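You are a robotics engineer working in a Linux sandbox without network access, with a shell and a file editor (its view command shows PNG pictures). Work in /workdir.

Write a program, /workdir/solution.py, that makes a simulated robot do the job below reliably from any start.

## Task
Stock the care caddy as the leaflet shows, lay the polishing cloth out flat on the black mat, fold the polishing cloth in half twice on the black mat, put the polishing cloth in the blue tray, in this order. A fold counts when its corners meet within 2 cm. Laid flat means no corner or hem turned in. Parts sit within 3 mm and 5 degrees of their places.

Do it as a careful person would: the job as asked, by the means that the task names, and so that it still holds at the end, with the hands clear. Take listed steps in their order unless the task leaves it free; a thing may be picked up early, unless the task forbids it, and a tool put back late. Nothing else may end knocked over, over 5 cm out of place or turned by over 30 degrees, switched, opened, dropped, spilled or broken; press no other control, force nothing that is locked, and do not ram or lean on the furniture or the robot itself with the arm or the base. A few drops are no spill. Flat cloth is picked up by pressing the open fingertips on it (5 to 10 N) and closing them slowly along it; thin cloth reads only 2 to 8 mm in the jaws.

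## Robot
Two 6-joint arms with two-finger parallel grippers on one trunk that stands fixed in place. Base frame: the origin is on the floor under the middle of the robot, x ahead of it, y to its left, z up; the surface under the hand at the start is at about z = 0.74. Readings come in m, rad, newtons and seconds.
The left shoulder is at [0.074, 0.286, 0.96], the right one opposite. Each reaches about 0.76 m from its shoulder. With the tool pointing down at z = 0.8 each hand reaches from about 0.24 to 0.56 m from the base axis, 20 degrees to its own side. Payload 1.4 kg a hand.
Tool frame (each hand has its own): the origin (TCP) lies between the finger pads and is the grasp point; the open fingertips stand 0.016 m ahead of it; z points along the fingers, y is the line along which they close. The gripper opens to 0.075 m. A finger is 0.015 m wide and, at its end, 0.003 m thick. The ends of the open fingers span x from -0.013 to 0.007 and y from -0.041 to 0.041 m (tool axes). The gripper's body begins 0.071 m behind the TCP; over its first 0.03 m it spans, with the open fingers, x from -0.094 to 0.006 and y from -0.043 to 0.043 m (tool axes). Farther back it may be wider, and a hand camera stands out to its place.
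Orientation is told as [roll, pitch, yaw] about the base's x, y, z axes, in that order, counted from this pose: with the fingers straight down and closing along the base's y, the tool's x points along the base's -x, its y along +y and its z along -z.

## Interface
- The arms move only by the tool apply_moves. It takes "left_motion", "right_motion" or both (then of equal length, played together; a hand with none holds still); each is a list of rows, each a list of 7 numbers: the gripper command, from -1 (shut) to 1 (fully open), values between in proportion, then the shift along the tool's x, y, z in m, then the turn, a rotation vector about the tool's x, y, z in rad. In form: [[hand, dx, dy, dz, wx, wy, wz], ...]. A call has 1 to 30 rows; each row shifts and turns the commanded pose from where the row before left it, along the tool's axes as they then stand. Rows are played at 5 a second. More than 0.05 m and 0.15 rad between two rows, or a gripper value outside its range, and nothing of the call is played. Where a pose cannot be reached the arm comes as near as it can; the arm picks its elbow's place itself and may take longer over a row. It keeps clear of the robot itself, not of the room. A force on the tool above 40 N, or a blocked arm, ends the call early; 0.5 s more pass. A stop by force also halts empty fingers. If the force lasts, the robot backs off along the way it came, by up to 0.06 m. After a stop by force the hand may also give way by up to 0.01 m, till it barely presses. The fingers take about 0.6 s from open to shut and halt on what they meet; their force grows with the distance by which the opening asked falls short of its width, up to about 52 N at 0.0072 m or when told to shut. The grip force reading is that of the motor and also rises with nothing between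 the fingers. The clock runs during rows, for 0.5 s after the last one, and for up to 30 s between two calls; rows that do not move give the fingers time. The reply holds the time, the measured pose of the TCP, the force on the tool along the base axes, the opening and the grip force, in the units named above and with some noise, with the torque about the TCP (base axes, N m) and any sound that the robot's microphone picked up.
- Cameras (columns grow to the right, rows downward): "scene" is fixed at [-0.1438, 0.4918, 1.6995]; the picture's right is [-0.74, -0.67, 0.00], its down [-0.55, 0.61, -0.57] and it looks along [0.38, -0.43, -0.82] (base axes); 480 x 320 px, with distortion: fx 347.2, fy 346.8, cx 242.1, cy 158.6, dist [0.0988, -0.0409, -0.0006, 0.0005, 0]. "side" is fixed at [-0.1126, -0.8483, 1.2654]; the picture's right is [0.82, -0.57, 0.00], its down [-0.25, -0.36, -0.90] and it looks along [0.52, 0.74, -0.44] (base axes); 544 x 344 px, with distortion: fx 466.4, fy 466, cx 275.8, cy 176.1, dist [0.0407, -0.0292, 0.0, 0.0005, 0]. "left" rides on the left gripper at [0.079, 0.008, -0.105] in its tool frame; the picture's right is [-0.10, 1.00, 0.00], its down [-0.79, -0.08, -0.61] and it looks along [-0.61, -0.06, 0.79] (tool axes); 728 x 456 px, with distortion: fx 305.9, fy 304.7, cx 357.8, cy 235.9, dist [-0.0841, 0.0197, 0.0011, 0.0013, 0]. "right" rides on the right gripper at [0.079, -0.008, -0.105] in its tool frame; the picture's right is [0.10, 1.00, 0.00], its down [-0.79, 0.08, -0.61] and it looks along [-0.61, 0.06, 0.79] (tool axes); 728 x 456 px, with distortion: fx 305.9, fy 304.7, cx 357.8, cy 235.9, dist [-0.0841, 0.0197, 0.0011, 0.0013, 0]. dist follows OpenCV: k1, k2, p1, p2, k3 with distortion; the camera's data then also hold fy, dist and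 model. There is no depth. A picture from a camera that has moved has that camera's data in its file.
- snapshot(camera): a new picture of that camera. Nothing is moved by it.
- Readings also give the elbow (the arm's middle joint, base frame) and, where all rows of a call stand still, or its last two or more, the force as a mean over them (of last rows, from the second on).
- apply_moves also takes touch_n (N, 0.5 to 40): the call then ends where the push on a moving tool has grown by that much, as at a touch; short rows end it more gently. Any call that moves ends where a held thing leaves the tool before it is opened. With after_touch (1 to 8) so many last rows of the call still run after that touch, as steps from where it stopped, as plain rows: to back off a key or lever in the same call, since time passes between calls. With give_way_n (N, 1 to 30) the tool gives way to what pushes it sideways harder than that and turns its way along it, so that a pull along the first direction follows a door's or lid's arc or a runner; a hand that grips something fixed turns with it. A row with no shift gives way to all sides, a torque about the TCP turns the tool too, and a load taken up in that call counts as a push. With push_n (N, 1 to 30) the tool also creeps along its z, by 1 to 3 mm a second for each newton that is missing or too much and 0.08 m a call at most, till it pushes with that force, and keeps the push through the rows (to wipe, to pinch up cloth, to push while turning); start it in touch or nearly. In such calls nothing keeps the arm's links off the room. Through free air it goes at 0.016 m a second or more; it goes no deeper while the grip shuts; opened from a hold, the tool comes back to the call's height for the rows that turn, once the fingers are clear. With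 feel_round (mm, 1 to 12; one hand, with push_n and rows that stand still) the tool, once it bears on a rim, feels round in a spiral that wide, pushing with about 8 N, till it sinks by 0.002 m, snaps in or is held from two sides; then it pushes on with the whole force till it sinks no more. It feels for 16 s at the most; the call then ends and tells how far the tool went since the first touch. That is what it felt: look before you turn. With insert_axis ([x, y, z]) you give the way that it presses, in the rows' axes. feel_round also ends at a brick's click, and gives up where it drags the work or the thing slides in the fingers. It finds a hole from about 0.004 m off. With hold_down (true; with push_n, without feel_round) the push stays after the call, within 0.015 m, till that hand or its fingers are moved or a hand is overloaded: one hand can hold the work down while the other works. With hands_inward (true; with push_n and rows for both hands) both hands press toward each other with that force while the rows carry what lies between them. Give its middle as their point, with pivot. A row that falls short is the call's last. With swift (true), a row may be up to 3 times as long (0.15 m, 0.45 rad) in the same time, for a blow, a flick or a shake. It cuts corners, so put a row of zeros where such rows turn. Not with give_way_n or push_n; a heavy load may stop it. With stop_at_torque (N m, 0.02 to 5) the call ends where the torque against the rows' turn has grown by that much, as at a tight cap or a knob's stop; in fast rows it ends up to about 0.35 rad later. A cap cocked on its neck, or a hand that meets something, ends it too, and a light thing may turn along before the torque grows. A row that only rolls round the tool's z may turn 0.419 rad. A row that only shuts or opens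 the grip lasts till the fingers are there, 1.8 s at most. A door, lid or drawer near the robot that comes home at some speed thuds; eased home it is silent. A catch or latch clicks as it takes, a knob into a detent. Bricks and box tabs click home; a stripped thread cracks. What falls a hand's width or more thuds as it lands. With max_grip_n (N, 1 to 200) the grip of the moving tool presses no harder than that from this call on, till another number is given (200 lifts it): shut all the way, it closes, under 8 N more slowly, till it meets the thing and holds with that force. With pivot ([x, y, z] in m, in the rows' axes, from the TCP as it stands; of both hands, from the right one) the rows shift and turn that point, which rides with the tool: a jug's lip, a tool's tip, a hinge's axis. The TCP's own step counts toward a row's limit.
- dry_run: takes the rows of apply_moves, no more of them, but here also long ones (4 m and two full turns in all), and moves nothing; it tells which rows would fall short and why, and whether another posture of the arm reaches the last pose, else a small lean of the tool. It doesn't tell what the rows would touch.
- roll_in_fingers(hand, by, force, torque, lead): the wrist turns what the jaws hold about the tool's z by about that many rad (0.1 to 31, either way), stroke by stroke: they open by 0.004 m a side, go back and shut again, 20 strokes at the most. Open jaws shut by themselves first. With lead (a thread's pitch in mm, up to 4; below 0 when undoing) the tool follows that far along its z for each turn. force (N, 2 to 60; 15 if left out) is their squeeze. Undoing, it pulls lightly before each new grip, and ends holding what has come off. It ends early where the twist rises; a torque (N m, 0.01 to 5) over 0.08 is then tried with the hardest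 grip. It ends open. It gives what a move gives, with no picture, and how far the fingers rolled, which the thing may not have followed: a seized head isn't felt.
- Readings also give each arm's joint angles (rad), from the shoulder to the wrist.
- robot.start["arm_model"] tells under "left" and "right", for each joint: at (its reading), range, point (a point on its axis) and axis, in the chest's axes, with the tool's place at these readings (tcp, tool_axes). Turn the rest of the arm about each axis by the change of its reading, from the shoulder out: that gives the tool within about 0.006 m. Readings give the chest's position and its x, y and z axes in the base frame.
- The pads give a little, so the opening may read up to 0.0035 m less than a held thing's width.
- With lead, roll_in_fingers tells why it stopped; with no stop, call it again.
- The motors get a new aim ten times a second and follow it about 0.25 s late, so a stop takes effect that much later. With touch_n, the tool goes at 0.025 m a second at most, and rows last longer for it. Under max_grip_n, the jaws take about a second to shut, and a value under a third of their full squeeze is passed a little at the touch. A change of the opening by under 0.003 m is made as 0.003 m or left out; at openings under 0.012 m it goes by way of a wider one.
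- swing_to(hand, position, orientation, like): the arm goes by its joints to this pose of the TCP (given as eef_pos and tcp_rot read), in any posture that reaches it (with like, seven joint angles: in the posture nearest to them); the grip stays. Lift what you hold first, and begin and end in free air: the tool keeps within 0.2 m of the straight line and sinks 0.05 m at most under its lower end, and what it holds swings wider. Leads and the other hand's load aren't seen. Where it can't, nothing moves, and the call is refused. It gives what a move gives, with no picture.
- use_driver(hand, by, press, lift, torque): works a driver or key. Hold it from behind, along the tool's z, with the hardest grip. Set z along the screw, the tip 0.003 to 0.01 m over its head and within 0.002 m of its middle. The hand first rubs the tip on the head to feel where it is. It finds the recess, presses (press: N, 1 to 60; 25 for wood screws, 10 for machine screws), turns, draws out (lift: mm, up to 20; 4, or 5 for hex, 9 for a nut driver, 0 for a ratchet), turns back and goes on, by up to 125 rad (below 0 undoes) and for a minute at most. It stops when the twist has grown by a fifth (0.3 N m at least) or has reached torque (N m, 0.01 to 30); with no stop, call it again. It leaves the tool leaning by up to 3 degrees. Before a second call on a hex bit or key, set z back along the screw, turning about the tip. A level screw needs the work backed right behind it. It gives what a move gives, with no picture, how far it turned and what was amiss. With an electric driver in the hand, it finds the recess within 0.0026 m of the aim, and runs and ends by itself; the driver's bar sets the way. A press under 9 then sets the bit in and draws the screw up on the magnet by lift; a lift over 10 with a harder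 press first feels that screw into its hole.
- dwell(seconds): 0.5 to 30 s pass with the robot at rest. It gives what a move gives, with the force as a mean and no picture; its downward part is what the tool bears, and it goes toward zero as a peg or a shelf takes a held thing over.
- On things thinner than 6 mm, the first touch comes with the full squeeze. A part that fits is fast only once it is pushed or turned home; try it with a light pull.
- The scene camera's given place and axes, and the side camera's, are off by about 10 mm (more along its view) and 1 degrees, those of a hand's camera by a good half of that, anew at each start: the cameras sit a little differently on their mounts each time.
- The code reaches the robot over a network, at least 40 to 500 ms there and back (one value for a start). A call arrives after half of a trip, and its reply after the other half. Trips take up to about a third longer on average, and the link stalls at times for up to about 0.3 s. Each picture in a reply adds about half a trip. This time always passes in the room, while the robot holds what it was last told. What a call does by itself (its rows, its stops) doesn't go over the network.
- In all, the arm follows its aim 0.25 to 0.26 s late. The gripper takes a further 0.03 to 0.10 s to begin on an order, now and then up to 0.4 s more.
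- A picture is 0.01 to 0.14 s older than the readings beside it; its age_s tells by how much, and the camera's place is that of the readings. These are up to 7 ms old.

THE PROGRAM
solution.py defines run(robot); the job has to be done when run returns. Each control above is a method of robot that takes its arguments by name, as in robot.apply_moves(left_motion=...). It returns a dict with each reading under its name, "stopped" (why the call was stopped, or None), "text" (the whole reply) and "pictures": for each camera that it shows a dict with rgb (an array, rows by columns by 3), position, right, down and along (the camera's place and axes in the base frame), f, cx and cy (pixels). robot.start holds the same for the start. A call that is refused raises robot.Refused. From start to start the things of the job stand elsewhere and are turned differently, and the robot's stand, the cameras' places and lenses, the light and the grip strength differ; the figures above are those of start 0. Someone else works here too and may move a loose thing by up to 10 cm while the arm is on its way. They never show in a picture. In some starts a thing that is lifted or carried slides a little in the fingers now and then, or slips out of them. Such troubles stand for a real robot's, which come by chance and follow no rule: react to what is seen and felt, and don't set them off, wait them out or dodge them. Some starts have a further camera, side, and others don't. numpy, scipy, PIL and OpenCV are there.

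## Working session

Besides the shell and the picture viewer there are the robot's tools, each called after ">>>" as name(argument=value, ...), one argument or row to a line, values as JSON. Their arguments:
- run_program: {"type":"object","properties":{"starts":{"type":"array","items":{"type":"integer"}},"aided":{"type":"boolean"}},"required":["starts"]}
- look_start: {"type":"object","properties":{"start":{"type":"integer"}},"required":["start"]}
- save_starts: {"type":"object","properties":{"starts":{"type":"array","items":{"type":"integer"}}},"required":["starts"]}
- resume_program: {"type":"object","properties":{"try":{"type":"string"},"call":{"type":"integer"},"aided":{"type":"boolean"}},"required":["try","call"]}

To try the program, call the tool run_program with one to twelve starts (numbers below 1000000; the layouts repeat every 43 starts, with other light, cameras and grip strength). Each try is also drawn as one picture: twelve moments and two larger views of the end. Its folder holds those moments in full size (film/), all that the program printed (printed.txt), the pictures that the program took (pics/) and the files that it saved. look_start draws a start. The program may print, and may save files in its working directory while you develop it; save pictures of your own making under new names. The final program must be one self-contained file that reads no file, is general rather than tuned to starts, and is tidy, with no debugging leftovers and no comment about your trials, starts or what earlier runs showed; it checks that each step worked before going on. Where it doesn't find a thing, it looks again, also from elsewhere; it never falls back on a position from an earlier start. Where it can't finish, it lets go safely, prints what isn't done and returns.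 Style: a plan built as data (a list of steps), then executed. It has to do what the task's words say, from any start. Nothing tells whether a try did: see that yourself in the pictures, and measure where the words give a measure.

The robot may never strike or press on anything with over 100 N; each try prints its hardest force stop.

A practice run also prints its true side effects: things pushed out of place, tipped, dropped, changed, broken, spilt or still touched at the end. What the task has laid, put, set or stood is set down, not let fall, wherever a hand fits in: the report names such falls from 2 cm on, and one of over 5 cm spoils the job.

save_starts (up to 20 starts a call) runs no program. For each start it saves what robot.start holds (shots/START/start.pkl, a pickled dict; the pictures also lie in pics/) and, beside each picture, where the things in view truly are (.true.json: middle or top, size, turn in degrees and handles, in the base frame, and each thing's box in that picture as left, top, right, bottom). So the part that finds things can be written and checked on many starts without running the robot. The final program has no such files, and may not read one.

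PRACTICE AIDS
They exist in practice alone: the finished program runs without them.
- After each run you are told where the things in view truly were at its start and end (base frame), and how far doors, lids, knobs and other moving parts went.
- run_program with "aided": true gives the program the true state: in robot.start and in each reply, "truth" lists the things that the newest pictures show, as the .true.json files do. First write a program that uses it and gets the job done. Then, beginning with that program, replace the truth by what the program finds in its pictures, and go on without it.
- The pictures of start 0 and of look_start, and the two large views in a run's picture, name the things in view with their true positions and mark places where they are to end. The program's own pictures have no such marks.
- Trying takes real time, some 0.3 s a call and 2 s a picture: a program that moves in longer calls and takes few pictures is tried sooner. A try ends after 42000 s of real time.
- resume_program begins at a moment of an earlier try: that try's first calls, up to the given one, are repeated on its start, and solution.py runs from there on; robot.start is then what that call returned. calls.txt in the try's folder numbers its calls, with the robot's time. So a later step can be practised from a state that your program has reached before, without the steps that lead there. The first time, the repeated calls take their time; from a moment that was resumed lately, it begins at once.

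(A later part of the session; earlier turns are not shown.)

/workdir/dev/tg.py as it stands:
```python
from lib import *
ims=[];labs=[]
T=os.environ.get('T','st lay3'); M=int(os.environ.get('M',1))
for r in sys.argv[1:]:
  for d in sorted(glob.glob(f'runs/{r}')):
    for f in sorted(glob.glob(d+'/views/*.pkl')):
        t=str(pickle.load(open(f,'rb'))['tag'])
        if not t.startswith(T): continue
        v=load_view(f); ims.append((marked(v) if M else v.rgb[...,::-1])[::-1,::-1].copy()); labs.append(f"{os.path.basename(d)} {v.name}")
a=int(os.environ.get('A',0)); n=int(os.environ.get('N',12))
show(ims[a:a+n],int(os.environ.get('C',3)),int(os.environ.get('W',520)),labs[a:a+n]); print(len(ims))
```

```bash
cd /workdir; cat src/l_folding.py src/m_plan.py
```

```text
def rolled(axes, toward, roll):
    """These axes, tipped so that the fingers point that way by this angle, or by each of several."""
    return rot(np.multiply.outer(roll, np.cross(toward, UP))) @ axes


class Folding(Spreading):
    """Folding the flat cloth twice, and putting it away."""

    # The way of the fingers as they lay the doubled cloth down, as (distance before the end, height, roll).
    LAYING = [(0.215, 0.18, 0.35), (0.215, 0.14, 0.7), (0.13, 0.11, 0.7), (0.07, 0.07, 0.6), (0.03, 0.032, 0.5), (0.0, 0.012, 0.4)]
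    HEMS, HEM_WIDTH, HEM_INSET = {"left": [2, 3], "right": [0, 1]}, 0.038, 0.017
    HEEL, ASIDE = FINGER_TIP[0], 0.96
    FAR_WIDTH, FAR_INSET, FAR_FORCE, FAR_LEAN, FAR_TRIES = 0.05, 0.013, 9.0, 2, 2
    NEAR_FIRST, NEAR_WIDTH, NEAR_LIFT, AT, RUN, HIGH = True, 0.038, 0.022, 0.42, 0.05, 0.075
    FOLD_INSET, BELOW, HEM_LEAN = 0.011, 0.004, 0.15
    EDGE_ROLL, JAWS = 1.05, 0.045

    def __init__(self, cell):
        super().__init__(cell)
        self.settled = 0

    def is_halved(self):
        quad = self.quad
        return self.on_mat() and quad.fill > 0.94 and quad.dent < 0.008 and 0.13 < quad.box.min() < 0.156 and 0.275 < quad.size[1] < 0.3

    def is_bundle(self):
        """Whether the cloth has about the shape that two folds give it."""
        return 0.015 < self.seen.area < 0.024 and self.quad.fill > 0.78 and self.quad.box.max() < 0.18

    def is_quartered(self):
        return self.is_bundle() and self.on_mat() and self.seen.area > 0.0208 and self.quad.fill > 0.935 and self.quad.dent < 0.009 and self.quad.box.max() < 0.158

    def in_tray_axes(self, points):
        return apply(inverse(level_frame(self.cell.tray.place)), points)[..., :2]

    def is_over_tray(self):
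        return self.is_bundle() and np.abs(self.in_tray_axes(self.seen.middle)).max() < 0.07

    def is_in_tray(self):
        return self.is_bundle() and np.abs(self.in_tray_axes(self.seen.outline)).max() < Tray.half[0] + 0.003

    def edge_middle(self, side, near, inward):
        """The middle of the cloth's edge near a point, from a close picture."""
        cloth, across = self.close_up(side, near + 0.04 * inward, 0.2), np.cross(UP, inward)
        offsets = cloth.outline[cloth.free] - near
        depth, aside = offsets @ inward, offsets @ across
        edge = (np.abs(aside) < 0.045) & (np.abs(depth) < 0.045)
        start = np.median(depth[edge]) if edge.sum() > 10 else np.nan
        ends = [(np.abs(depth - start - 0.05) < 0.028) & (sign * aside > 0.03) for sign in (-1, 1)]
        if min(end.sum() for end in ends) < 15:
            raise Hindered("the cloth is not where it was seen")
        right, left = [np.polyfit(depth[end] - start, aside[end], 1)[1] for end in ends]
        return at_height(near + start * inward + (left + right) / 2 * across, MAT_Z)

    def let_slip(self, sides, way, wipe=0.038):
        """Opens the fingers a little, and draws them off the cloth's edge so that they lay it flat."""
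        self.cell.set_grips(dict.fromkeys(sides, grip_for(0.018)), 3)
        self.cell.shift(dict.fromkeys(sides, wipe * way), speed=0.06)
        self.lift_off(sides)

    def hem_tracks(self, side, hem):
        """Tracks on which a hand lifts the cloth by the middle of a side hem, and lays it down square to the robot."""
        cell, quad, sign = self.cell, self.quad, self.hands[side].sign
        inward = level(quad.yaw - sign * math.pi / 2)
        point = at_height(hem + self.HEM_INSET * inward, MAT_Z)
        end = np.array([max(self.middle[0] - 0.16, 0.325), self.best_place()[1] + sign * (apart(point, quad.middle) + 0.005), MAT_Z])
        stations = [(point + rise * UP, quad.yaw, 0.0) for rise in (0.07, 0.13, 0.18)]
        stations += [(end + [back, 0, rise], 0.0, roll) for back, rise, roll in self.LAYING]
        tracks = []
        for askew, lean in itertools.product((0.0, 0.2, 0.4), (self.HEM_LEAN, 0.27, 0.0)):
            turn = -sign * (math.pi / 2 - askew)
            first = with_tips_at(point, tool_axes(quad.yaw + turn, lean))
            if cell.room_at(side, first, self.HEM_WIDTH) > 0.002:
                poses = [cell.leaning(side, spot, rolled(tool_axes(yaw + turn, lean), level(0.0), roll), width=0.01) for spot, yaw, roll in stations]
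                if not any(pose is None for pose in poses):
                    tracks.append(Track(side, Grasp(point, inward), 3 * askew + abs(lean - self.HEM_LEAN), [first] + poses))
        return tracks

    def pinch_hems(self, tracks):
        """Each hand pinches its hem in the middle; one that misses tries again."""
        self.hover({track.side: track.poses[0] for track in tracks}, self.HEM_WIDTH, 0.11)
        for _ in range(3):
            poses = {}
            for track in tracks:
                middle = self.edge_middle(track.side, track.grasp.point, track.grasp.inward)
                poses[track.side] = with_tips_at(middle + self.HEM_INSET * track.grasp.inward, track.poses[0][:3, :3])
            self.press(poses, self.FORCE)
            pressed(self, list(poses))
            self.gather(poses, self.HEM_WIDTH)
            stage(self, list(poses), 'hems')
            held = self.take_up(poses, 0.022)
            tracks = [track for track in tracks if track.side not in held]
            if not tracks:
                return
            self.cell.move({track.side: self.cell.above(track.side, track.poses[0], 0.09) for track in tracks},
                           {track.side: grip_for(self.HEM_WIDTH) for track in tracks}, rest=2)
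        raise Hindered("the cloth did not come up in the fingers")

    def fold_once(self):
        """Both hands lift the cloth by the middles of its side hems, and lay it down with the fold toward the robot."""
        team = self.pick(self.teams({side: self.hem_tracks(side, self.quad.corners[self.HEMS[side]].mean(axis=0)) for side in SIDES}, 8))
        self.pinch_hems(team)
        self.folded, self.settled, self.spent, self.areas = True, 0, [], []
        spare = (apart(*[self.cell.tips(side) for side in SIDES]) - apart(*[track.grasp.point for track in team])) / 2
        stage(self, SIDES, 'pinched')
        self.carry({track.side: [shifted(pose, -spare * track.grasp.inward) for pose in track.poses[1:]] for track in team})
        stage(self, SIDES, 'lay9')
        self.let_slip(SIDES, level(math.pi))

    def tilted(self, points, inward, roll, leans=(0.17, 0.35, 0.0, 0.52, -0.17), width=0.02):
        """The left hand's axes, rolled toward inward by as nearly this much as it can, with which it can be at all these points."""
        changes, leans = np.radians(np.arange(-45, 61, 5)), np.array(leans)
        axes = np.array([rolled(tool_axes(heading(inward) + math.pi / 2, lean), inward, roll + changes) for lean in leans])
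        fitting = np.all([self.cell.room_at("left", with_tips_at(point, axes), width) > 0.003 for point in np.atleast_2d(points)], axis=0)
        if not fitting.any():
            raise Hindered("the hands cannot get at the cloth there")
        costs = np.abs(changes) + 0.6 * np.abs(leans - leans[0])[:, None]
        return axes[fitting][np.argmin(costs[fitting])]

    @staticmethod
    def astride(edge, axes, width):
        """The pose with these axes whose lower fingertip is at this point."""
        return with_tips_at(edge - (width / 2 + 0.003) * axes[:, 1], axes)

    def edge_beyond(self, side, ahead):
        """How far the cloth's far edge lies beyond the fingers' heels, as they stand on it or next to it."""
        heel = apply(self.cell.pose(side), self.HEEL)
        cloth = Footprint([self.cell.look(side)], heel, 0.07, heel[2], step=0.0005)
        depth, aside = (cloth.outline[cloth.free] - heel).dot(np.column_stack([ahead, np.cross(UP, ahead)])).T
        near = (np.abs(aside) < 0.05) & (np.abs(depth - 0.01) < 0.035)
        if near.sum() < 30:
            raise Hindered("the cloth is not where it was seen")
        return np.percentile(depth[near], 30)

    def stand_on_edge(self, side, pose, ahead):
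        """Sets the fingers down lightly, again and again till their heels stand just inside the edge and in line with the pose."""
        cell, left, aim = self.cell, np.cross(UP, ahead), pose
        for _ in range(4):
            cell.move({side: [raised(aim, 0.022), raised(aim, -0.005)]}, speed=0.1, rest=1)
            heel = apply(cell.pose(side), self.HEEL)
            tag('edge')
            deep, aside = self.edge_beyond(side, ahead) - self.FAR_INSET, (heel - apply(pose, self.HEEL)) @ left
            tag('do')
            say('   stand deep', I(deep * 10), 'aside', I(aside * 10), 'z', I(10 * (heel[2] - MAT_Z)), 'F', self.hands[side].force.round(1))
            if self.hands[side].force[2] < 2 and heel[2] > MAT_Z + 0.0042:
                aim = raised(aim, -0.004)
            elif abs(deep) < 0.004 and abs(aside) < 0.003:
                break
            else:
                aim = shifted(aim, 0.6 * (deep * ahead - aside * left))

    def far_pose(self, side, edge, ahead):
        """The least leaning pose whose fingers stand on the far hems at this point of the edge, or None if it is out of reach."""
        heel, beyond = edge - (self.FAR_INSET + 0.002) * ahead, 0.012 * (level(self.cell.radial(side, edge)) + UP)
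        poses = [frame(axes, heel - axes @ self.HEEL) for axes in tool_axes(heading(ahead), np.radians(np.arange(self.FAR_LEAN, 43, 2)))]
        return next((pose for pose in poses if self.cell.room_at(side, shifted(pose, beyond), self.FAR_WIDTH) > 0.002), None)

    def far_middle(self, view, far, ahead):
        """The middle of the halved cloth's far edge, as a picture shows it."""
        cloth, left = self.footprint([view], far - 0.04 * ahead, 0.2), np.cross(UP, ahead)
        beyond, aside = (cloth.outline[cloth.free] - far).dot(np.column_stack([ahead, left])).T
        edge = (np.abs(aside) < 0.035) & (np.abs(beyond) < 0.045)
        start = np.median(beyond[edge]) if edge.sum() > 10 else np.nan
        ends = [(np.abs(start - beyond - 0.045) < 0.025) & (sign * aside > 0.06) for sign in (-1, 1)]
        if min(end.sum() for end in ends) < 15:
            raise Hindered("the cloth is not where it was seen")
        return far + start * ahead + np.mean([np.median(aside[end]) for end in ends]) * left

    def has_both_hems(self, side, ahead):
        return self.hands[side].width > self.ONE_LAYER

    def pinch_far_hems(self, side, far, ahead):
        """Pinches both layers' hems by their middle; a pinch that did not gather them evenly is undone and made anew."""
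        cell = self.cell
        for _ in range(self.FAR_TRIES):
            begin_try(self)
            cell.move({side: cell.above(side, with_tips_at(far - 0.02 * ahead, tool_axes(heading(ahead), 0.2)), 0.095)}, {side: grip_for(self.FAR_WIDTH)}, rest=1)
            tag('st hover')
            view = self.view_of_mat(side)
            tag('do')
            far = self.far_middle(view, far, ahead)
            pose = self.far_pose(side, far, ahead)
            if pose is None:
                raise Hindered("the hands cannot get at the cloth there")
            pose = pose @ view.mount @ inverse(view.pose) @ view.tool
            self.stand_on_edge(side, pose, ahead)
            self.bear({side: pose}, self.FAR_FORCE)
            pressed(self, [side])
            self.gather([side], self.FAR_WIDTH)
            here = {side: frame(pose[:3, :3], cell.pose(side)[:3, 3])}
            if self.has_both_hems(side, ahead) and self.take_up(here, 0.016):
                stage(self, [side], 'far')
                return
            self.ungather([side], self.FAR_WIDTH)
            cell.move({side: raised(here[side], 0.02)}, speed=0.12)
        raise Hindered("the cloth's hems did not come up evenly in the fingers")

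    def pinch_fold(self, side, near, ahead):
        """Pinches the fold by its middle, and leaves a little more to the half that will lie below."""
        cell, left, axes = self.cell, np.cross(UP, ahead), tool_axes(heading(ahead), 0.22)
        for _ in range(3):
            cell.move({side: with_tips_at(near + 0.065 * UP, axes)}, {side: grip_for(self.NEAR_WIDTH)}, rest=1)
            tag('st near')
            cloth = self.close_up(side, near + 0.06 * ahead, 0.2)
            tag('do')
            ends = [self.tip_in(cloth, near + 0.03 * ahead + sign * 0.135 * left, sign * left - ahead, 0.07) for sign in (-1, 1)]
            middle = np.mean(ends, axis=0)
            depth, aside = (cloth.outline[cloth.free] - middle).dot(np.column_stack([ahead, left])).T
            edge = np.min(depth[np.abs(aside) < 0.04], initial=0.0)
            edge = np.median(depth[(np.abs(np.abs(aside) - 0.025) < 0.012) & (depth < edge + 0.03)])
            say('   near', I(middle - near), 'edge', I(edge), 'ends', I(apart(*ends)), I(ends[1] - ends[0]), 'hand', I(cell.tips(other_side(side)) - middle))
            point = at_height(middle + (edge + self.FOLD_INSET) * ahead + self.hands[side].sign * self.BELOW * left, MAT_Z)
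            if self.pinch({side: with_tips_at(point, axes)}, self.NEAR_WIDTH, self.FORCE, 0.018):
                return
        raise Hindered("the cloth did not come up in the fingers")

    def fold_again(self):
        """Both hands lift the halved cloth by the middles of its long edges, and lay it down with the new fold toward the tray."""
        cell, yaw = self.cell, self.quad.yaw
        far, near = [at_height(self.quad.corners[ends].mean(axis=0), MAT_Z) for ends in ([1, 2], [0, 3])]
        far_side, near_side = SIDES if far[1] > -0.005 else SIDES[::-1]
        first = near_side if self.NEAR_FIRST else far_side
        ahead, outward = level(yaw), level(yaw + self.hands[first].sign * math.pi / 2)
        if self.NEAR_FIRST:
            cell.travel({near_side: cell.stance(near_side, near + 0.1 * UP, yaw), far_side: cell.stance(far_side, far + [-0.04, 0, 0.16] - 0.2 * outward, yaw)},
                        {far_side: self.FAR_WIDTH, near_side: self.NEAR_WIDTH})
            self.pinch_fold(near_side, near, ahead)
            cell.move({first: with_tips_at(at_height(cell.tips(first), MAT_Z + self.NEAR_LIFT), rolled(tool_axes(yaw, 0.12), -outward, self.ASIDE))}, speed=0.1, rest=1)
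            stage(self, [far_side], 'pinched')
            self.pinch_far_hems(far_side, far - 0.005 * ahead, ahead)
        else:
            cell.travel({first: cell.stance(first, far - 0.03 * ahead + 0.1 * UP, yaw), near_side: cell.stance(near_side, near + [0.03, 0, 0.16] - 0.18 * outward, yaw)},
                        {first: self.FAR_WIDTH, near_side: self.NEAR_WIDTH})
            self.pinch_far_hems(first, far, ahead)
            cell.move({first: with_tips_at(at_height(cell.tips(first), MAT_Z + 0.018), rolled(tool_axes(yaw, 0.12), -outward, self.ASIDE))}, speed=0.1, rest=1)
            self.pinch_fold(near_side, near, ahead)
        self.lay_over(far_side, near_side, self.ASIDE * (first == "right"))

    def lay_over(self, far_side, near_side, roll):
        """Lifts the cloth, with the hands rolled so that the right one is upright, and lays it down toward the left."""
        cell, left = self.cell, level(math.pi / 2)
        middle, span = np.mean([cell.tips(side) for side in SIDES], axis=0), cell.tips(far_side) - cell.tips(near_side)
        end = at_height([middle[0], np.clip(0.1, self.middle[1] - 0.01, self.middle[1] + 0.125)], MAT_Z)
        stations = [(at_height(middle, MAT_Z + rise), share) for rise, share in ((0.07, 0.0), (0.13, 0.2), (0.175, 0.7))]
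        stations += [(end - min(back, 0.2) * left + rise * UP, 1.0) for back, rise, _ in self.LAYING]
        ways = {}
        for side, sign in ((far_side, 1), (near_side, -1)):
            half = sign * (apart(span, np.zeros(3)) - 0.002) / 2
            ways[side] = [cell.leaning(side, point + half * level((1 - share) * heading(span)),
                                       rolled(rot(-share * self.quad.yaw * UP) @ cell.pose(side)[:3, :3], -left, share * roll), width=0.01) for point, share in stations]
        if any(pose is None for way in ways.values() for pose in way):
            raise Hindered("the hands cannot get at the cloth there")
        self.carry({side: way[:3] for side, way in ways.items()})
        stage(self, ['right', 'left'], 'lay3')
        self.carry({side: way[3:] for side, way in ways.items()})
        stage(self, ['right', 'left'], 'lay9')
        self.let_slip(SIDES, left)

    def take_edge(self, edge, inward):
        """Slides the left hand's lower finger under the folded cloth's rounded edge, while the other comes straight down on it."""
        cell = self.cell
        axes = self.tilted([edge + depth * inward + 0.022 * UP for depth in (-0.01, 0.025)], inward, self.EDGE_ROLL, width=self.JAWS)
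        over, before = [self.astride(edge - back * inward + rise * UP, axes, self.JAWS) for back, rise in ((0.03, 0.04), (0.02, 0.0))]
        cell.travel({"left": over}, {"left": self.JAWS})
        cell.move({"left": before}, speed=0.12, rest=1)
        slant, widths = abs(axes[:, 1] @ inward), np.linspace(self.JAWS, 0, 8)
        poses = [self.astride(edge + (0.032 - slant * width) * inward - 0.002 * UP, axes, width) for width in widths]
        cell.move({"left": poses[0]}, speed=0.06, rest=1)
        cell.rig.play({"left": [(cell.arms["left"].reading_for(pose), grip_for(width)) for pose, width in zip(poses, widths)]})
        cell.set_grips({"left": -1.0})
        if not self.holds("left"):
            cell.move({"left": over}, {"left": grip_for(self.JAWS)})
            raise Hindered("the cloth's edge did not come between the fingers")

    def sight_fold(self, share):
        """The point that far along the second fold from its near end, from a close picture, and the way into the cloth."""
        quad = self.quad
        inward, near = level(quad.yaw - math.pi / 2), at_height(quad.corners[3] + share * (quad.corners[2] - quad.corners[3]), MAT_Z)
        self.hover({"left": with_tips_at(near + 0.01 * UP, self.tilted(near + 0.01 * UP, inward, 0.0))}, 0.07, 0.09)
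        cloth = self.close_up("left", near, 0.12)
        depth, aside = (cloth.outline[cloth.free] - near).dot(np.column_stack([inward, np.cross(UP, inward)])).T
        edge = (np.abs(aside) < 0.025) & (np.abs(depth) < 0.04)
        if edge.sum() < 15:
            raise Hindered("the cloth is not where it was seen")
        say('   fold at', I(np.median(depth[edge])))
        return near + np.median(depth[edge]) * inward, inward

    def may_settle(self):
        return self.is_bundle() and self.settled < 2

    def settle(self):
        """Lifts the folded cloth by its second fold and draws it along, which pulls its layers straight."""
        self.settled += 1
        fold, inward = self.sight_fold(self.AT)
        end = fold + (0.028 - self.RUN) * inward
        stations = [(fold + 0.03 * inward + 0.04 * UP, 0.9), (fold + 0.045 * inward + self.HIGH * UP, 0.7), (end + 0.02 * inward + 0.045 * UP, 0.8)]
        way = [with_tips_at(point, self.tilted(point, inward, roll)) for point, roll in stations]
        axes = self.tilted([end + 0.012 * UP, end - 0.045 * inward + 0.016 * UP], inward, self.EDGE_ROLL)
        self.take_edge(fold, inward)
        self.carry({"left": way + [with_tips_at(end + 0.009 * UP, axes)]}, 0.1)
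        stage(self, ['left'], 'settled')
        self.let_slip(["left"], -inward + 0.1 * UP, 0.042)

    def find_tray(self):
        view = self.cell.look_at("left", self.cell.tray.place, 0.04, 0.26)
        self.cell.tray = self.cell.find(Tray, "left", [view], ndimage.binary_dilation(view.cached(clothiness) > 0.7, iterations=4))
        return view

    def find_in_tray(self):
        view = self.find_tray()
        self.seen = self.look_round(at_height(self.cell.tray.place, MAT_Z), [view])
        if self.seen.area < 0.006 or not self.seen.free.all():
            return self.find()
        self.quad = Quad(self.seen)

    def centre_in_tray(self):
        middle = at_height(self.cell.tray.place, MAT_Z)
        off = (self.seen.middle - middle) * [1, 1, 0]
        self.drag(["left"], self.seen.middle - 0.035 * unit(off), -off)

    def put_away(self):
        """The left hand takes the folded cloth by its second fold, and draws it over the rim into the tray."""
        cell = self.cell
        self.find_tray()
        fold, inward = self.sight_fold(0.5)
        along = level(wrap(cell.tray.place[2], math.pi / 2) + math.pi / 2)
        end = at_height(cell.tray.place, MAT_Z) + 0.06 * along
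        stations = [(fold + 0.02 * inward + 0.045 * UP, inward, 0.9)] + [(end - back * along + rise * UP, -along, roll) for back, rise, roll in (
            (0.15, 0.055, 0.6), (0.05, 0.05, 0.3), (0.0, 0.03, 0.2), (0.0, 0.018, 0.2))]
        way = [with_tips_at(point, self.tilted(point, toward, roll)) for point, toward, roll in stations]
        self.take_edge(fold, inward)
        self.carry({"left": way[:2]}, 0.1)
        self.carry({"left": way[2:]}, 0.1)
        cell.set_grips({"left": grip_for(0.03)}, 3)
        self.lift_off(["left"])


def always():
    return True


@dataclasses.dataclass
class Step:
    """A step of the job. Each try does the first of its actions whose condition holds, and then looks."""

    name: str
    actions: list
    done: Callable
    tries: int
    look: Callable = always
    put_down: Callable = always
    fall_back: "Step" = None


def make_plan(cell):
    stocking, cloth = Stocking(cell), Folding(cell)
    flat = Step("lay the polishing cloth out flat on the black mat", [(always, cloth.spread)],
                cloth.is_flat, 32, cloth.find, cloth.put_down)
    return [
        Step("find the black mat, the care caddy and the blue tray", [(always, cell.survey)], lambda: cell.caddy is not None, 2),
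        *[Step(f"stand the {part.name} in its hole in the care caddy", [(always, partial(stocking.stock, part))],
               partial(stocking.has_stocked, part), 9, put_down=stocking.put_down) for part in PARTS],
        Step("find the polishing cloth", [(always, cloth.find)], lambda: cloth.quad is not None, 2),
        flat,
        Step("fold the polishing cloth in half", [(cloth.is_flat, cloth.fold_once)],
             cloth.is_halved, 2, cloth.find, cloth.put_down, flat),
        Step("fold the polishing cloth in half again", [(cloth.is_halved, cloth.fold_again), (cloth.may_settle, cloth.settle)],
             cloth.is_quartered, 4, cloth.find, cloth.put_down, flat),
        Step("put the polishing cloth in the blue tray", [(cloth.is_over_tray, cloth.centre_in_tray), (cloth.is_bundle, cloth.put_away)],
             cloth.is_in_tray, 4, cloth.find_in_tray, cloth.put_down, flat),
        Step("draw the hands clear", [(always, cell.withdraw)], cell.is_withdrawn, 2),
    ]


def carry_out(step, mishaps):
    """Tries a step till it is seen to be done; true if it is."""
    for _ in range(step.tries):
        action = next((action for applies, action in step.actions if applies()), None)
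        if step.done() or action is None:
            break
        begin(step)
        try:
            action()
        except mishaps as mishap:
            print(f"{step.name}: {mishap}")
            say('MISHAP', mishap, short_trace() if not isinstance(mishap, Trouble) else '')
            step.put_down()
        tag('over')
        step.look()
        after(step)
    return step.done()


def run(robot):
    cell = Cell(robot)
    plan, mishaps = make_plan(cell), (Trouble, robot.Refused, ValueError, IndexError)
    index, fresh_starts = first_step(plan), 8
    try:
        while index < len(plan):
            step = plan[index]
            if carry_out(step, mishaps):
                index += 1
            elif step.fall_back and fresh_starts:
                index, fresh_starts = plan.index(step.fall_back), fresh_starts - 1
                say('FALL BACK')
            else:
                raise Trouble("a step could not be finished")
    except mishaps as mishap:
        print(f"Stopped, since {mishap}. Not done: " + "; ".join(step.name for step in plan[index:-1]))
        say('STOPPED', mishap, short_trace())
        with contextlib.suppress(*mishaps):
            plan[index].put_down()
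            cell.withdraw()
```

>>> resume_program(
  try="168_start248",
  call=134,
  aided=true,
)

```text
start 248: the program ran to its end; ended at 215 s after 18 calls; force stops 0; side effects: ck cloth is still touched; picture: runs/169_start248/film.png
truly, at the start (base frame, m): floor oil bottle middle [0.376, -0.426, 0.79], turned -166.0 degrees; beeswax jar middle [0.276, -0.441, 0.76], turned 175.0 degrees; felt buffer middle [0.195, -0.436, 0.764], turned -21.0 degrees; light stain pot middle [0.315, -0.267, 0.763], turned 128.0 degrees; dark stain pot middle [0.219, -0.336, 0.763], turned 97.0 degrees; polishing cloth middle [0.537, 0.375, 0.76], its own corners [[0.484, 0.345, 0.741], [0.537, 0.248, 0.741], [0.473, 0.335, 0.766], [0.591, 0.465, 0.741]], 22% lying open; black mat top [0.353, 0.03, 0.744], turned -90.0 degrees; tray top [0.315, 0.39, 0.744], turned -88.0 degrees; care caddy middle [0.423, -0.295, 0.753], turned -90.0 degrees; leaflet middle [0.662, -0.139, 0.873], turned -91.0 degrees; blue tray middle [0.315, 0.39, 0.75], turned -88.0 degrees
truly, at the end (base frame, m): floor oil bottle middle [0.376, -0.426, 0.79], turned -166.0 degrees; beeswax jar middle [0.276, -0.441, 0.76], turned 175.0 degrees; felt buffer middle [0.195, -0.436, 0.764], turned -21.0 degrees; light stain pot middle [0.315, -0.267, 0.763], turned 128.0 degrees; dark stain pot middle [0.219, -0.336, 0.763], turned 97.0 degrees; polishing cloth middle [0.364, 0.012, 0.749], its own corners [[0.411, 0.159, 0.745], [0.433, -0.12, 0.745], [0.431, -0.125, 0.753], [0.417, 0.15, 0.753]], 48% lying open; black mat top [0.353, 0.03, 0.744], turned -90.0 degrees; tray top [0.315, 0.39, 0.744], turned -88.0 degrees; leaflet middle [0.662, -0.139, 0.873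], turned -91.0 degrees; care caddy middle [0.423, -0.295, 0.753], turned -90.0 degrees; blue tray middle [0.315, 0.39, 0.75], turned -88.0 degrees
```

```bash
cd /workdir; cat runs/169_start248/log.txt | tail -40; cat runs/169_start248/printed.txt | tail
```

```text
[137 t195.7 r1082] STATE Fr open 0.51 area 0.0429 sides [146,292,146,291] fill 0.966 dent 2 yaw 0 box [150,297] mat 1 MEET {21:9,30:12} z [1,1,9,8] xy [[49,159],[68,-127],[67,-132],[56,151]]
[140 t200.1 r1090]    near [6,7,3] edge -6 ends 301 [7,301,0] hand [100,195,157]
[147 t209.1 r1161]    pinch {'right': 2.9} W 0.038
[150 t212.8 r1196]    ST pinched 0:[-5,-46,1] 1:[17,-325,1] 2:[15,-330,9] 3:[1,-55,9] z 159 w [499] top 27 F [-1.  1.  0.]
[152 t214.9 r1214] ERROR File "solution.py", line 3016, in first_step | File "solution.py", line 2730, in fold_again | File "solution.py", line 2681, in pinch_far_hems | File "solution.py", line 2666, in far_middle
[152 t214.9 r1214] END
```

View /workdir/runs/169_start248/film.png

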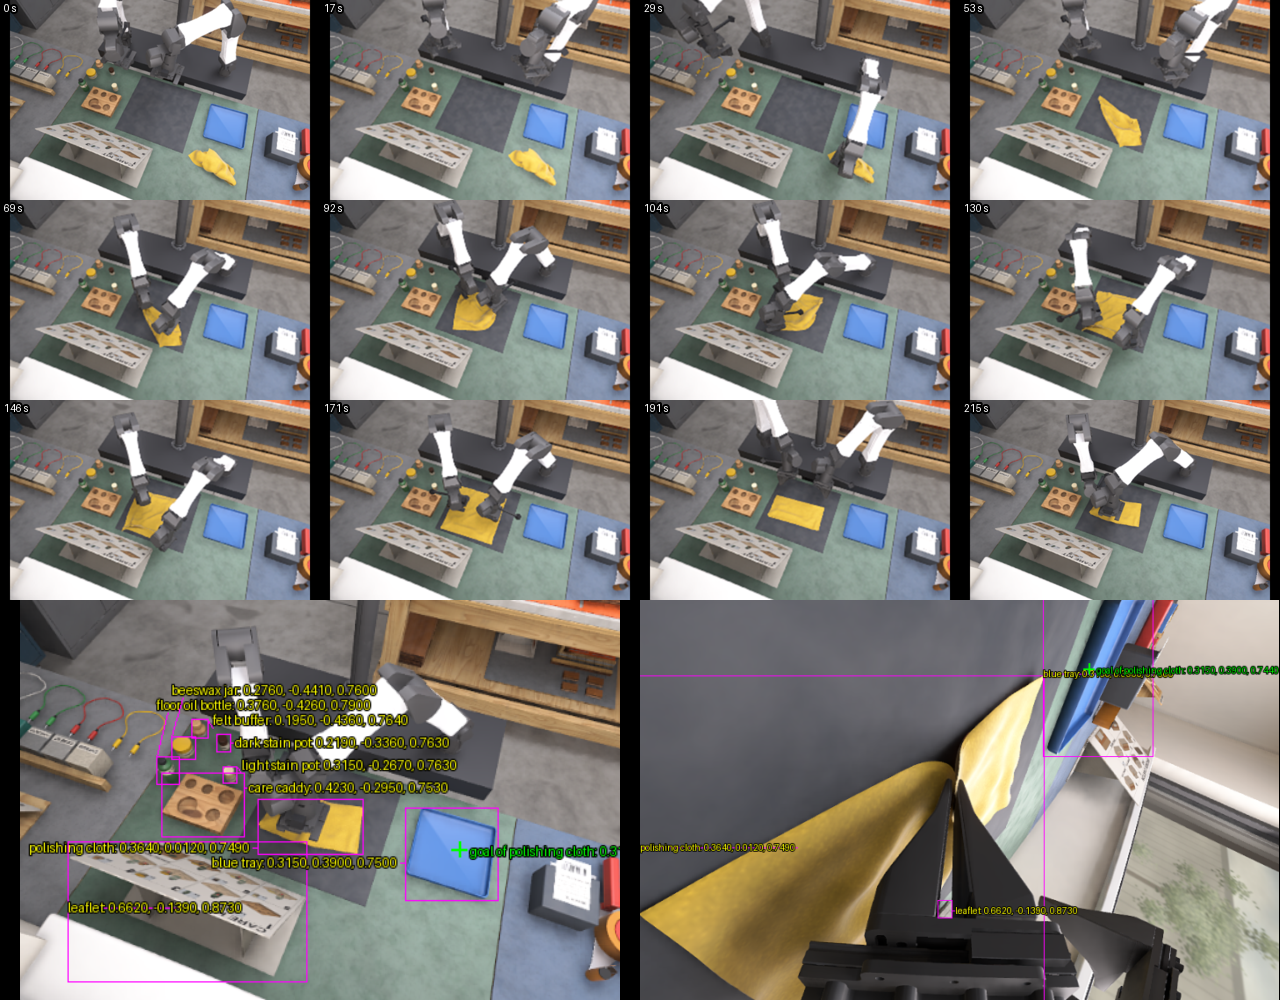

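```bash
cd /workdir; ls runs/169_start248/views; T='st hover' N=2 C=1 W=900 ./py dev/tg.py '169_*'; cat src/h_cloth_hands.py
```

```text
136_left.pkl
137_right.pkl
140_right.pkl
150_left.pkl
152_left.pkl
1


class Grasp:
    """A place to pinch the cloth, the way into the cloth from there, and the tip that it was measured from."""

    def __init__(self, point, inward, tip=None):
        self.point, self.inward, self.tip = np.array(point, float), inward, tip


class Track:
    """One hand's way with the cloth: its poses from the pinch on, and how far it turns on the way."""

    def __init__(self, side, grasp, cost, poses, turn=0.0):
        self.side, self.grasp, self.cost, self.poses, self.turn = side, grasp, cost, poses, turn
        self.bulk = None

    def inward(self):
        return rot(self.turn * UP) @ self.grasp.inward


class ClothHands:
    """Finding the cloth, and pinching, sliding and releasing it."""

    WIDTH, FORCE, DEPTH, ONE_LAYER = 0.045, 7.0, 0.026, 0.0026

    def __init__(self, cell):
        self.cell, self.hands = cell, cell.hands
        self.seen = self.quad = None

    @property
    def middle(self):
        return at_height(self.cell.mat.place, MAT_Z)

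    def on_ground(self, point):
        return at_height(point, self.cell.ground(point))

    def footprint(self, views, centre, half, step=0.001):
        things, walls = [[thing for name, thing in self.cell.room.things.items() if name in names] for names in ([*HOLES, "caddy"], ["leaflet"])]
        return Footprint(views, centre, half, self.cell.ground(centre) + 0.003, things, step, walls)

    def close_up(self, side, centre, half=0.1):
        return self.footprint([self.cell.look(side)], centre, half)

    @staticmethod
    def tip_in(cloth, near, outward, within=0.045):
        tip = cloth.outermost(near, outward, within)
        if tip is None:
            raise Hindered("the cloth is not where it was seen")
        return tip

    def view_of_mat(self, side):
        """A picture, set right by the mat's edges where it shows them."""
        view, mat = self.cell.look(side), self.cell.mat
        cloth = ndimage.binary_dilation(view.cached(clothiness) > 0.7, iterations=6)
        seen = sight(view, mat, mat.place, (10, 5, 3), [0.008] * 3 + [0.015] * 3, cloth)
        if seen and seen[2] > 0.6:
            view.pose = view.tool @ nudge(seen[0]) @ view.mount
        return view

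    def look_round(self, centre, views):
        """The cloth near this point, from as many more pictures as it takes to see all its edge."""
        side = "left" if centre[1] > self.middle[1] else "right"
        for back, yaw in [(0.16, -0.35), (0.13, 0.45), (0.05, -1.1), (0.05, 1.1)]:
            views = views + [self.cell.look_at(side, centre, back, 0.22, yaw)]
            cloth = self.footprint(views, centre, 0.26)
            if len(views) > 1 and cloth.free.all():
                break
        return cloth

    def find(self):
        """Looks for the cloth on the mat, and round the mat if it is not there."""
        cell, (x, y, _) = self.cell, self.middle
        with contextlib.suppress(Hindered):
            cell.travel({side: cell.stance(side, [max(x - 0.06, 0.27), y + hand.sign * 0.21, 1.06], -hand.sign * 0.9)
                         for side, hand in self.hands.items()}, dict.fromkeys(SIDES, OPEN_WIDTH), rest=1)
        views = [self.view_of_mat(side) for side in SIDES]
        rough = self.footprint(views, self.middle, 0.56, 0.004)
        places = [rough.middle] * bool(rough.area > 0.006) + list(self.middle + [[0.12, 0.36, 0], [-0.1, 0.36, 0], [0, -0.3, 0], [-0.15, 0, 0]])
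        for place in places:
            on_mat = cell.ground(place) == MAT_Z
            self.seen = self.footprint(views, place, 0.28)
            if not (on_mat and self.seen.area > 0.006 and self.seen.free.all()):
                self.seen = self.look_round(place, views * on_mat)
            if self.seen.area > 0.006:
                self.quad = Quad(self.seen)
                return
        raise Trouble("the polishing cloth was not found")

    def on_mat(self):
        return bool(np.all(np.abs(apply(inverse(level_frame(self.cell.mat.place)), self.seen.outline)[:, :2]) < MAT_HALF))

    def holds(self, side):
        return self.hands[side].grip < -0.9 and 0.0005 < self.hands[side].width < 0.03

    def on_table(self, side, points, yaws, width):
        """For each yaw, the least lean (nan if there is none) at which both fingertips can stand on this point, or on each of several."""
        leans, fitting = np.radians([0, 8, 16, -8, 24, 32, -16, 40]), True
        for point in np.atleast_2d(points):
            poses = with_tips_at(point, tool_axes(np.asarray(yaws, float)[:, None], leans))
            beyond = shifted(poses, 0.025 * UP + 0.012 * level(self.cell.radial(side, point)))
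            fitting &= (self.cell.room_at(side, poses, width + 0.005) > 0.002) & (self.cell.room_at(side, beyond, width) > 0.002)
        return np.where(fitting.any(axis=1), leans[fitting.argmax(axis=1)], np.nan)

    def options(self, side, points, ridge, width=WIDTH):
        """Ways to set the fingers on these points, as (cost, yaw, lean); best with the ridge between them along that heading."""
        radial = self.cell.radial(side, np.atleast_2d(points)[0])
        yaws = radial + wrap(ridge - radial + np.radians(np.arange(0, 360, 15)))
        return sorted((0.5 * abs(wrap(yaw - ridge, math.pi)) + 0.8 * abs(lean) + 0.1 * abs(yaw - radial), yaw, lean)
                      for yaw, lean in zip(yaws, self.on_table(side, points, yaws, width)) if np.isfinite(lean))

    def along(self, side, stations, yaw, lean, turn):
        """Poses through stations (point, share of the turn done); the last stands on the table. None if out of reach."""
        poses = []
        for point, share in stations[:-1]:
            poses.append(self.cell.leaning(side, point, tool_axes(yaw + share * turn, lean * max(0.0, 1 - 2 * share))))
            if poses[-1] is None:
                return None
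        end = stations[-1][0]
        last = self.on_table(side, end, [yaw + turn], 0.03)[0]
        if np.isfinite(last):
            return poses + [with_tips_at(end, tool_axes(yaw + turn, last))]
        last = self.cell.leaning(side, end + 0.008 * UP, tool_axes(yaw + turn), width=0.03)
        return None if last is None else poses + [last]

    def track(self, side, grasp, option, stations, turn=0.0):
        cost, yaw, lean = option
        poses = self.along(side, stations, yaw, lean, turn) if stations else []
        if poses is None:
            return None
        poses = [with_tips_at(grasp.point, tool_axes(yaw, lean))] + poses
        return Track(side, grasp, cost + 0.8 * math.acos(min(1.0, -poses[-1][2, 2])) + 3 * abs(poses[-1][2, 1]), poses, turn)

    def teams(self, tracks, count=3):
        """The cheapest few choices (cost, a track for each hand that has any) in which the arms keep clear of each other."""
        waiting = {side: [Track(side, None, 0.0, [self.cell.home(side)])] for side in SIDES if side not in tracks}
        pairs = itertools.product(*[filter(None, {**tracks, **waiting}[side]) for side in SIDES])
        found = []
        for pair in sorted(pairs, key=lambda pair: pair[0].cost + pair[1].cost):
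            for track in pair:
                track.bulk = track.bulk or self.cell.bulk_at(track.side, track.poses, self.WIDTH)
            if between(pair[0].bulk, pair[1].bulk).min() > 0.012:
                found.append((pair[0].cost + pair[1].cost, [track for track in pair if track.grasp]))
                if len(found) == count:
                    break
        return found

    def pick(self, teams, width=WIDTH):
        """The cheapest of these teams that the robot itself lets through."""
        for _, team in sorted(teams, key=lambda team: team[0])[:8]:
            closer = {track.side: [0, -0.015 * self.hands[track.side].sign * (len(team) - 1), 0] for track in team}
            if self.cell.can({track.side: [shifted(track.poses[0], closer[track.side])] + track.poses for track in team}, width):
                return team
        raise Hindered("the hands cannot get at the cloth there")

    def hover(self, poses, width, height=0.065):
        """Brings the fingers over these poses at that width; a hand with none goes home."""
        cell = self.cell
        goals = {side: cell.above(side, poses[side], height) if side in poses else cell.home(side) for side in SIDES}
        cell.travel(goals, dict.fromkeys(poses, width), rest=1)

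    def approach(self, poses):
        """Brings the fingertips exactly over these poses, close above the cloth."""
        self.cell.move({side: [raised(pose, 0.018), raised(pose, 0.009)] for side, pose in poses.items()}, speed=0.12, rest=1)
        self.cell.rig.trim(list(poses))

    def bear(self, poses, force):
        """Leans on both fingertips alike with about this force, and holds back as much as the loaded arm would slide outward."""
        for last in (False, True):
            goals = {}
            for side, pose in poses.items():
                hand, now = self.hands[side], self.cell.pose(side)
                over, outward = hand.force[2] - force, level(self.cell.radial(side, now[:3, 3]))
                slide = last * np.clip(0.026 * now[:3, 2] @ outward, 0.002, 0.007) * outward
                turn = rot((rotvec(pose[:3, :3] @ now[:3, :3].T) @ now[:3, 0]) * now[:3, 0])
                rise = np.clip(over / (1200 if over > 0 else 450), -0.012, 0.012)
                goals[side] = with_tips_at(tips_of(hand.goal) + rise * UP - slide, turn @ hand.goal[:3, :3])
            self.cell.rig.go(goals, rest=1)

    def touch(self, poses, force):
        """Lets the shut fingertips creep down at these poses till they bear on the cloth."""
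        self.approach(poses)
        self.cell.move({side: raised(pose, 0.002) for side, pose in poses.items()}, speed=0.12)
        self.cell.rig.play({side: [(self.hands[side].goal, -1.0)] * 4 for side in poses}, push_n=force)

    def gather(self, sides, width):
        """Closes the pressed fingers slowly along the cloth."""
        hands = {side: self.hands[side] for side in sides}
        grips = [grip_for(w) for w in np.linspace(width, 0.006, round(width / 0.009))] + [-1.0]
        for _ in range(2):
            if not self.cell.rig.play({side: [(hand.goal, grip) for grip in grips if grip <= max(hand.grip, -1.0)] for side, hand in hands.items()}):
                break

    def ungather(self, sides, width):
        """Opens the pressed fingers along the cloth, which draws it flat again."""
        self.cell.rig.play({side: [(self.hands[side].goal, grip_for(w)) for w in np.linspace(0.008, width + 0.008, 6)] for side in sides})

    def take_up(self, poses, lift):
        """Lifts the shut fingers from these poses. Returns the hands that hold the cloth."""
        goals = {side: raised(pose, lift) if lift < 0.02 else self.cell.above(side, pose, lift) for side, pose in poses.items()}
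        self.cell.move(goals, dict.fromkeys(poses, -1.0), speed=0.12, persist=True)
        return [side for side in poses if self.holds(side)]

    def press(self, poses, force):
        self.approach(poses)
        self.cell.move(poses, speed=0.12, rest=2)
        self.bear(poses, force)

    def pinch(self, poses, width=WIDTH, force=FORCE, lift=0.04, thickest=OPEN_WIDTH):
        """Presses the open fingertips on the cloth, closes them and lifts a little. Returns the hands that hold it."""
        self.press(poses, force)
        self.gather(poses, width)
        say('   pinch', {side: round(self.hands[side].width * 1000, 1) for side in poses}, 'W', width)
        fitting = {side: pose for side, pose in poses.items() if self.hands[side].width < thickest}
        if len(fitting) < len(poses):
            self.ungather([side for side in poses if side not in fitting], width)
        return self.take_up(fitting, lift) if fitting else []

    def carry(self, ways, speed=0.13):
        """Takes the hands through these poses, and on past any that they cannot quite reach."""
        while self.cell.move(ways, speed=speed, persist=True) and self.cell.rig.legs_left:
            ways = {side: way[-self.cell.rig.legs_left:] for side, way in ways.items()}

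    def lower(self, sides):
        """Brings those of these hands that hold the cloth in the air over the mat, and down."""
        cell, ways = self.cell, {}
        for side in sides:
            point = cell.tips(side)
            if self.holds(side) and point[2] > MAT_Z + 0.03:
                spot = np.clip(point, np.maximum(self.middle - 0.16, [0.3, -1, 0]), self.middle + 0.16)
                ways[side] = [cell.stance(side, at_height(spot, z), heading(cell.pose(side)[:3, 1]) - math.pi / 2) for z in (point[2], MAT_Z + 0.008)]
        if ways:
            self.carry(ways)

    def lift_off(self, sides):
        self.cell.move({side: self.cell.above(side, self.cell.pose(side), 0.06) for side in sides}, persist=True)

    def let_go(self, inwards, width=WIDTH, wipe=0.0):
        """Opens the fingers on the table, the inner one staying where it is; wipes outward by so much, and lifts them."""
        cell, paths = self.cell, {}
        self.lower(inwards)
        for side, inward in inwards.items():
            closing = cell.pose(side)[:3, 1] * [1, 1, 0]
            away = -width / 2 * (closing @ inward) * closing
            paths[side] = [(shifted(self.hands[side].goal, share * away), grip_for(share * width)) for share in (0.25, 0.5, 0.75, 1, 1)]
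        if cell.rig.play(paths):
            cell.set_grips(dict.fromkeys(inwards, grip_for(width)), 3)
        if wipe:
            cell.shift({side: 0.006 * UP - wipe * inward for side, inward in inwards.items()}, speed=0.06)
        self.lift_off(inwards)

    def put_down(self):
        """Lowers whatever the hands hold to the mat, and opens them."""
        holding = [side for side in SIDES if self.holds(side)]
        if holding:
            self.let_go(dict.fromkeys(holding, np.zeros(3)))

    def strokes(self, side, start, end, yaw=None):
        """Tracks on which the shut fingertips slide along the table from start to end, best at this yaw."""
        return [Track(side, Grasp(start, unit(start - end)), cost, [with_tips_at(point, tool_axes(yaw, lean)) for point in (start, end)])
                for cost, yaw, lean in self.options(side, [start, end], self.cell.radial(side, start) if yaw is None else yaw, 0.01)[:9]]

    def slide(self, team, force=4.0):
        """Presses the shut fingertips on the cloth and draws it along their tracks."""
        self.hover({track.side: track.poses[0] for track in team}, 0.0, 0.035)
        self.touch({track.side: track.poses[0] for track in team}, force)
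        self.cell.shift({track.side: (track.poses[1] - track.poses[0])[:3, 3] for track in team}, speed=0.06, push_n=force)
        self.lift_off([track.side for track in team])

    def drag(self, sides, start, by):
        """One of these hands draws the cloth along from a point."""
        start = at_height(start, MAT_Z)
        self.slide(self.pick([team for side in sides for team in self.teams({side: self.strokes(side, start, start + by)})], 0.0))
```

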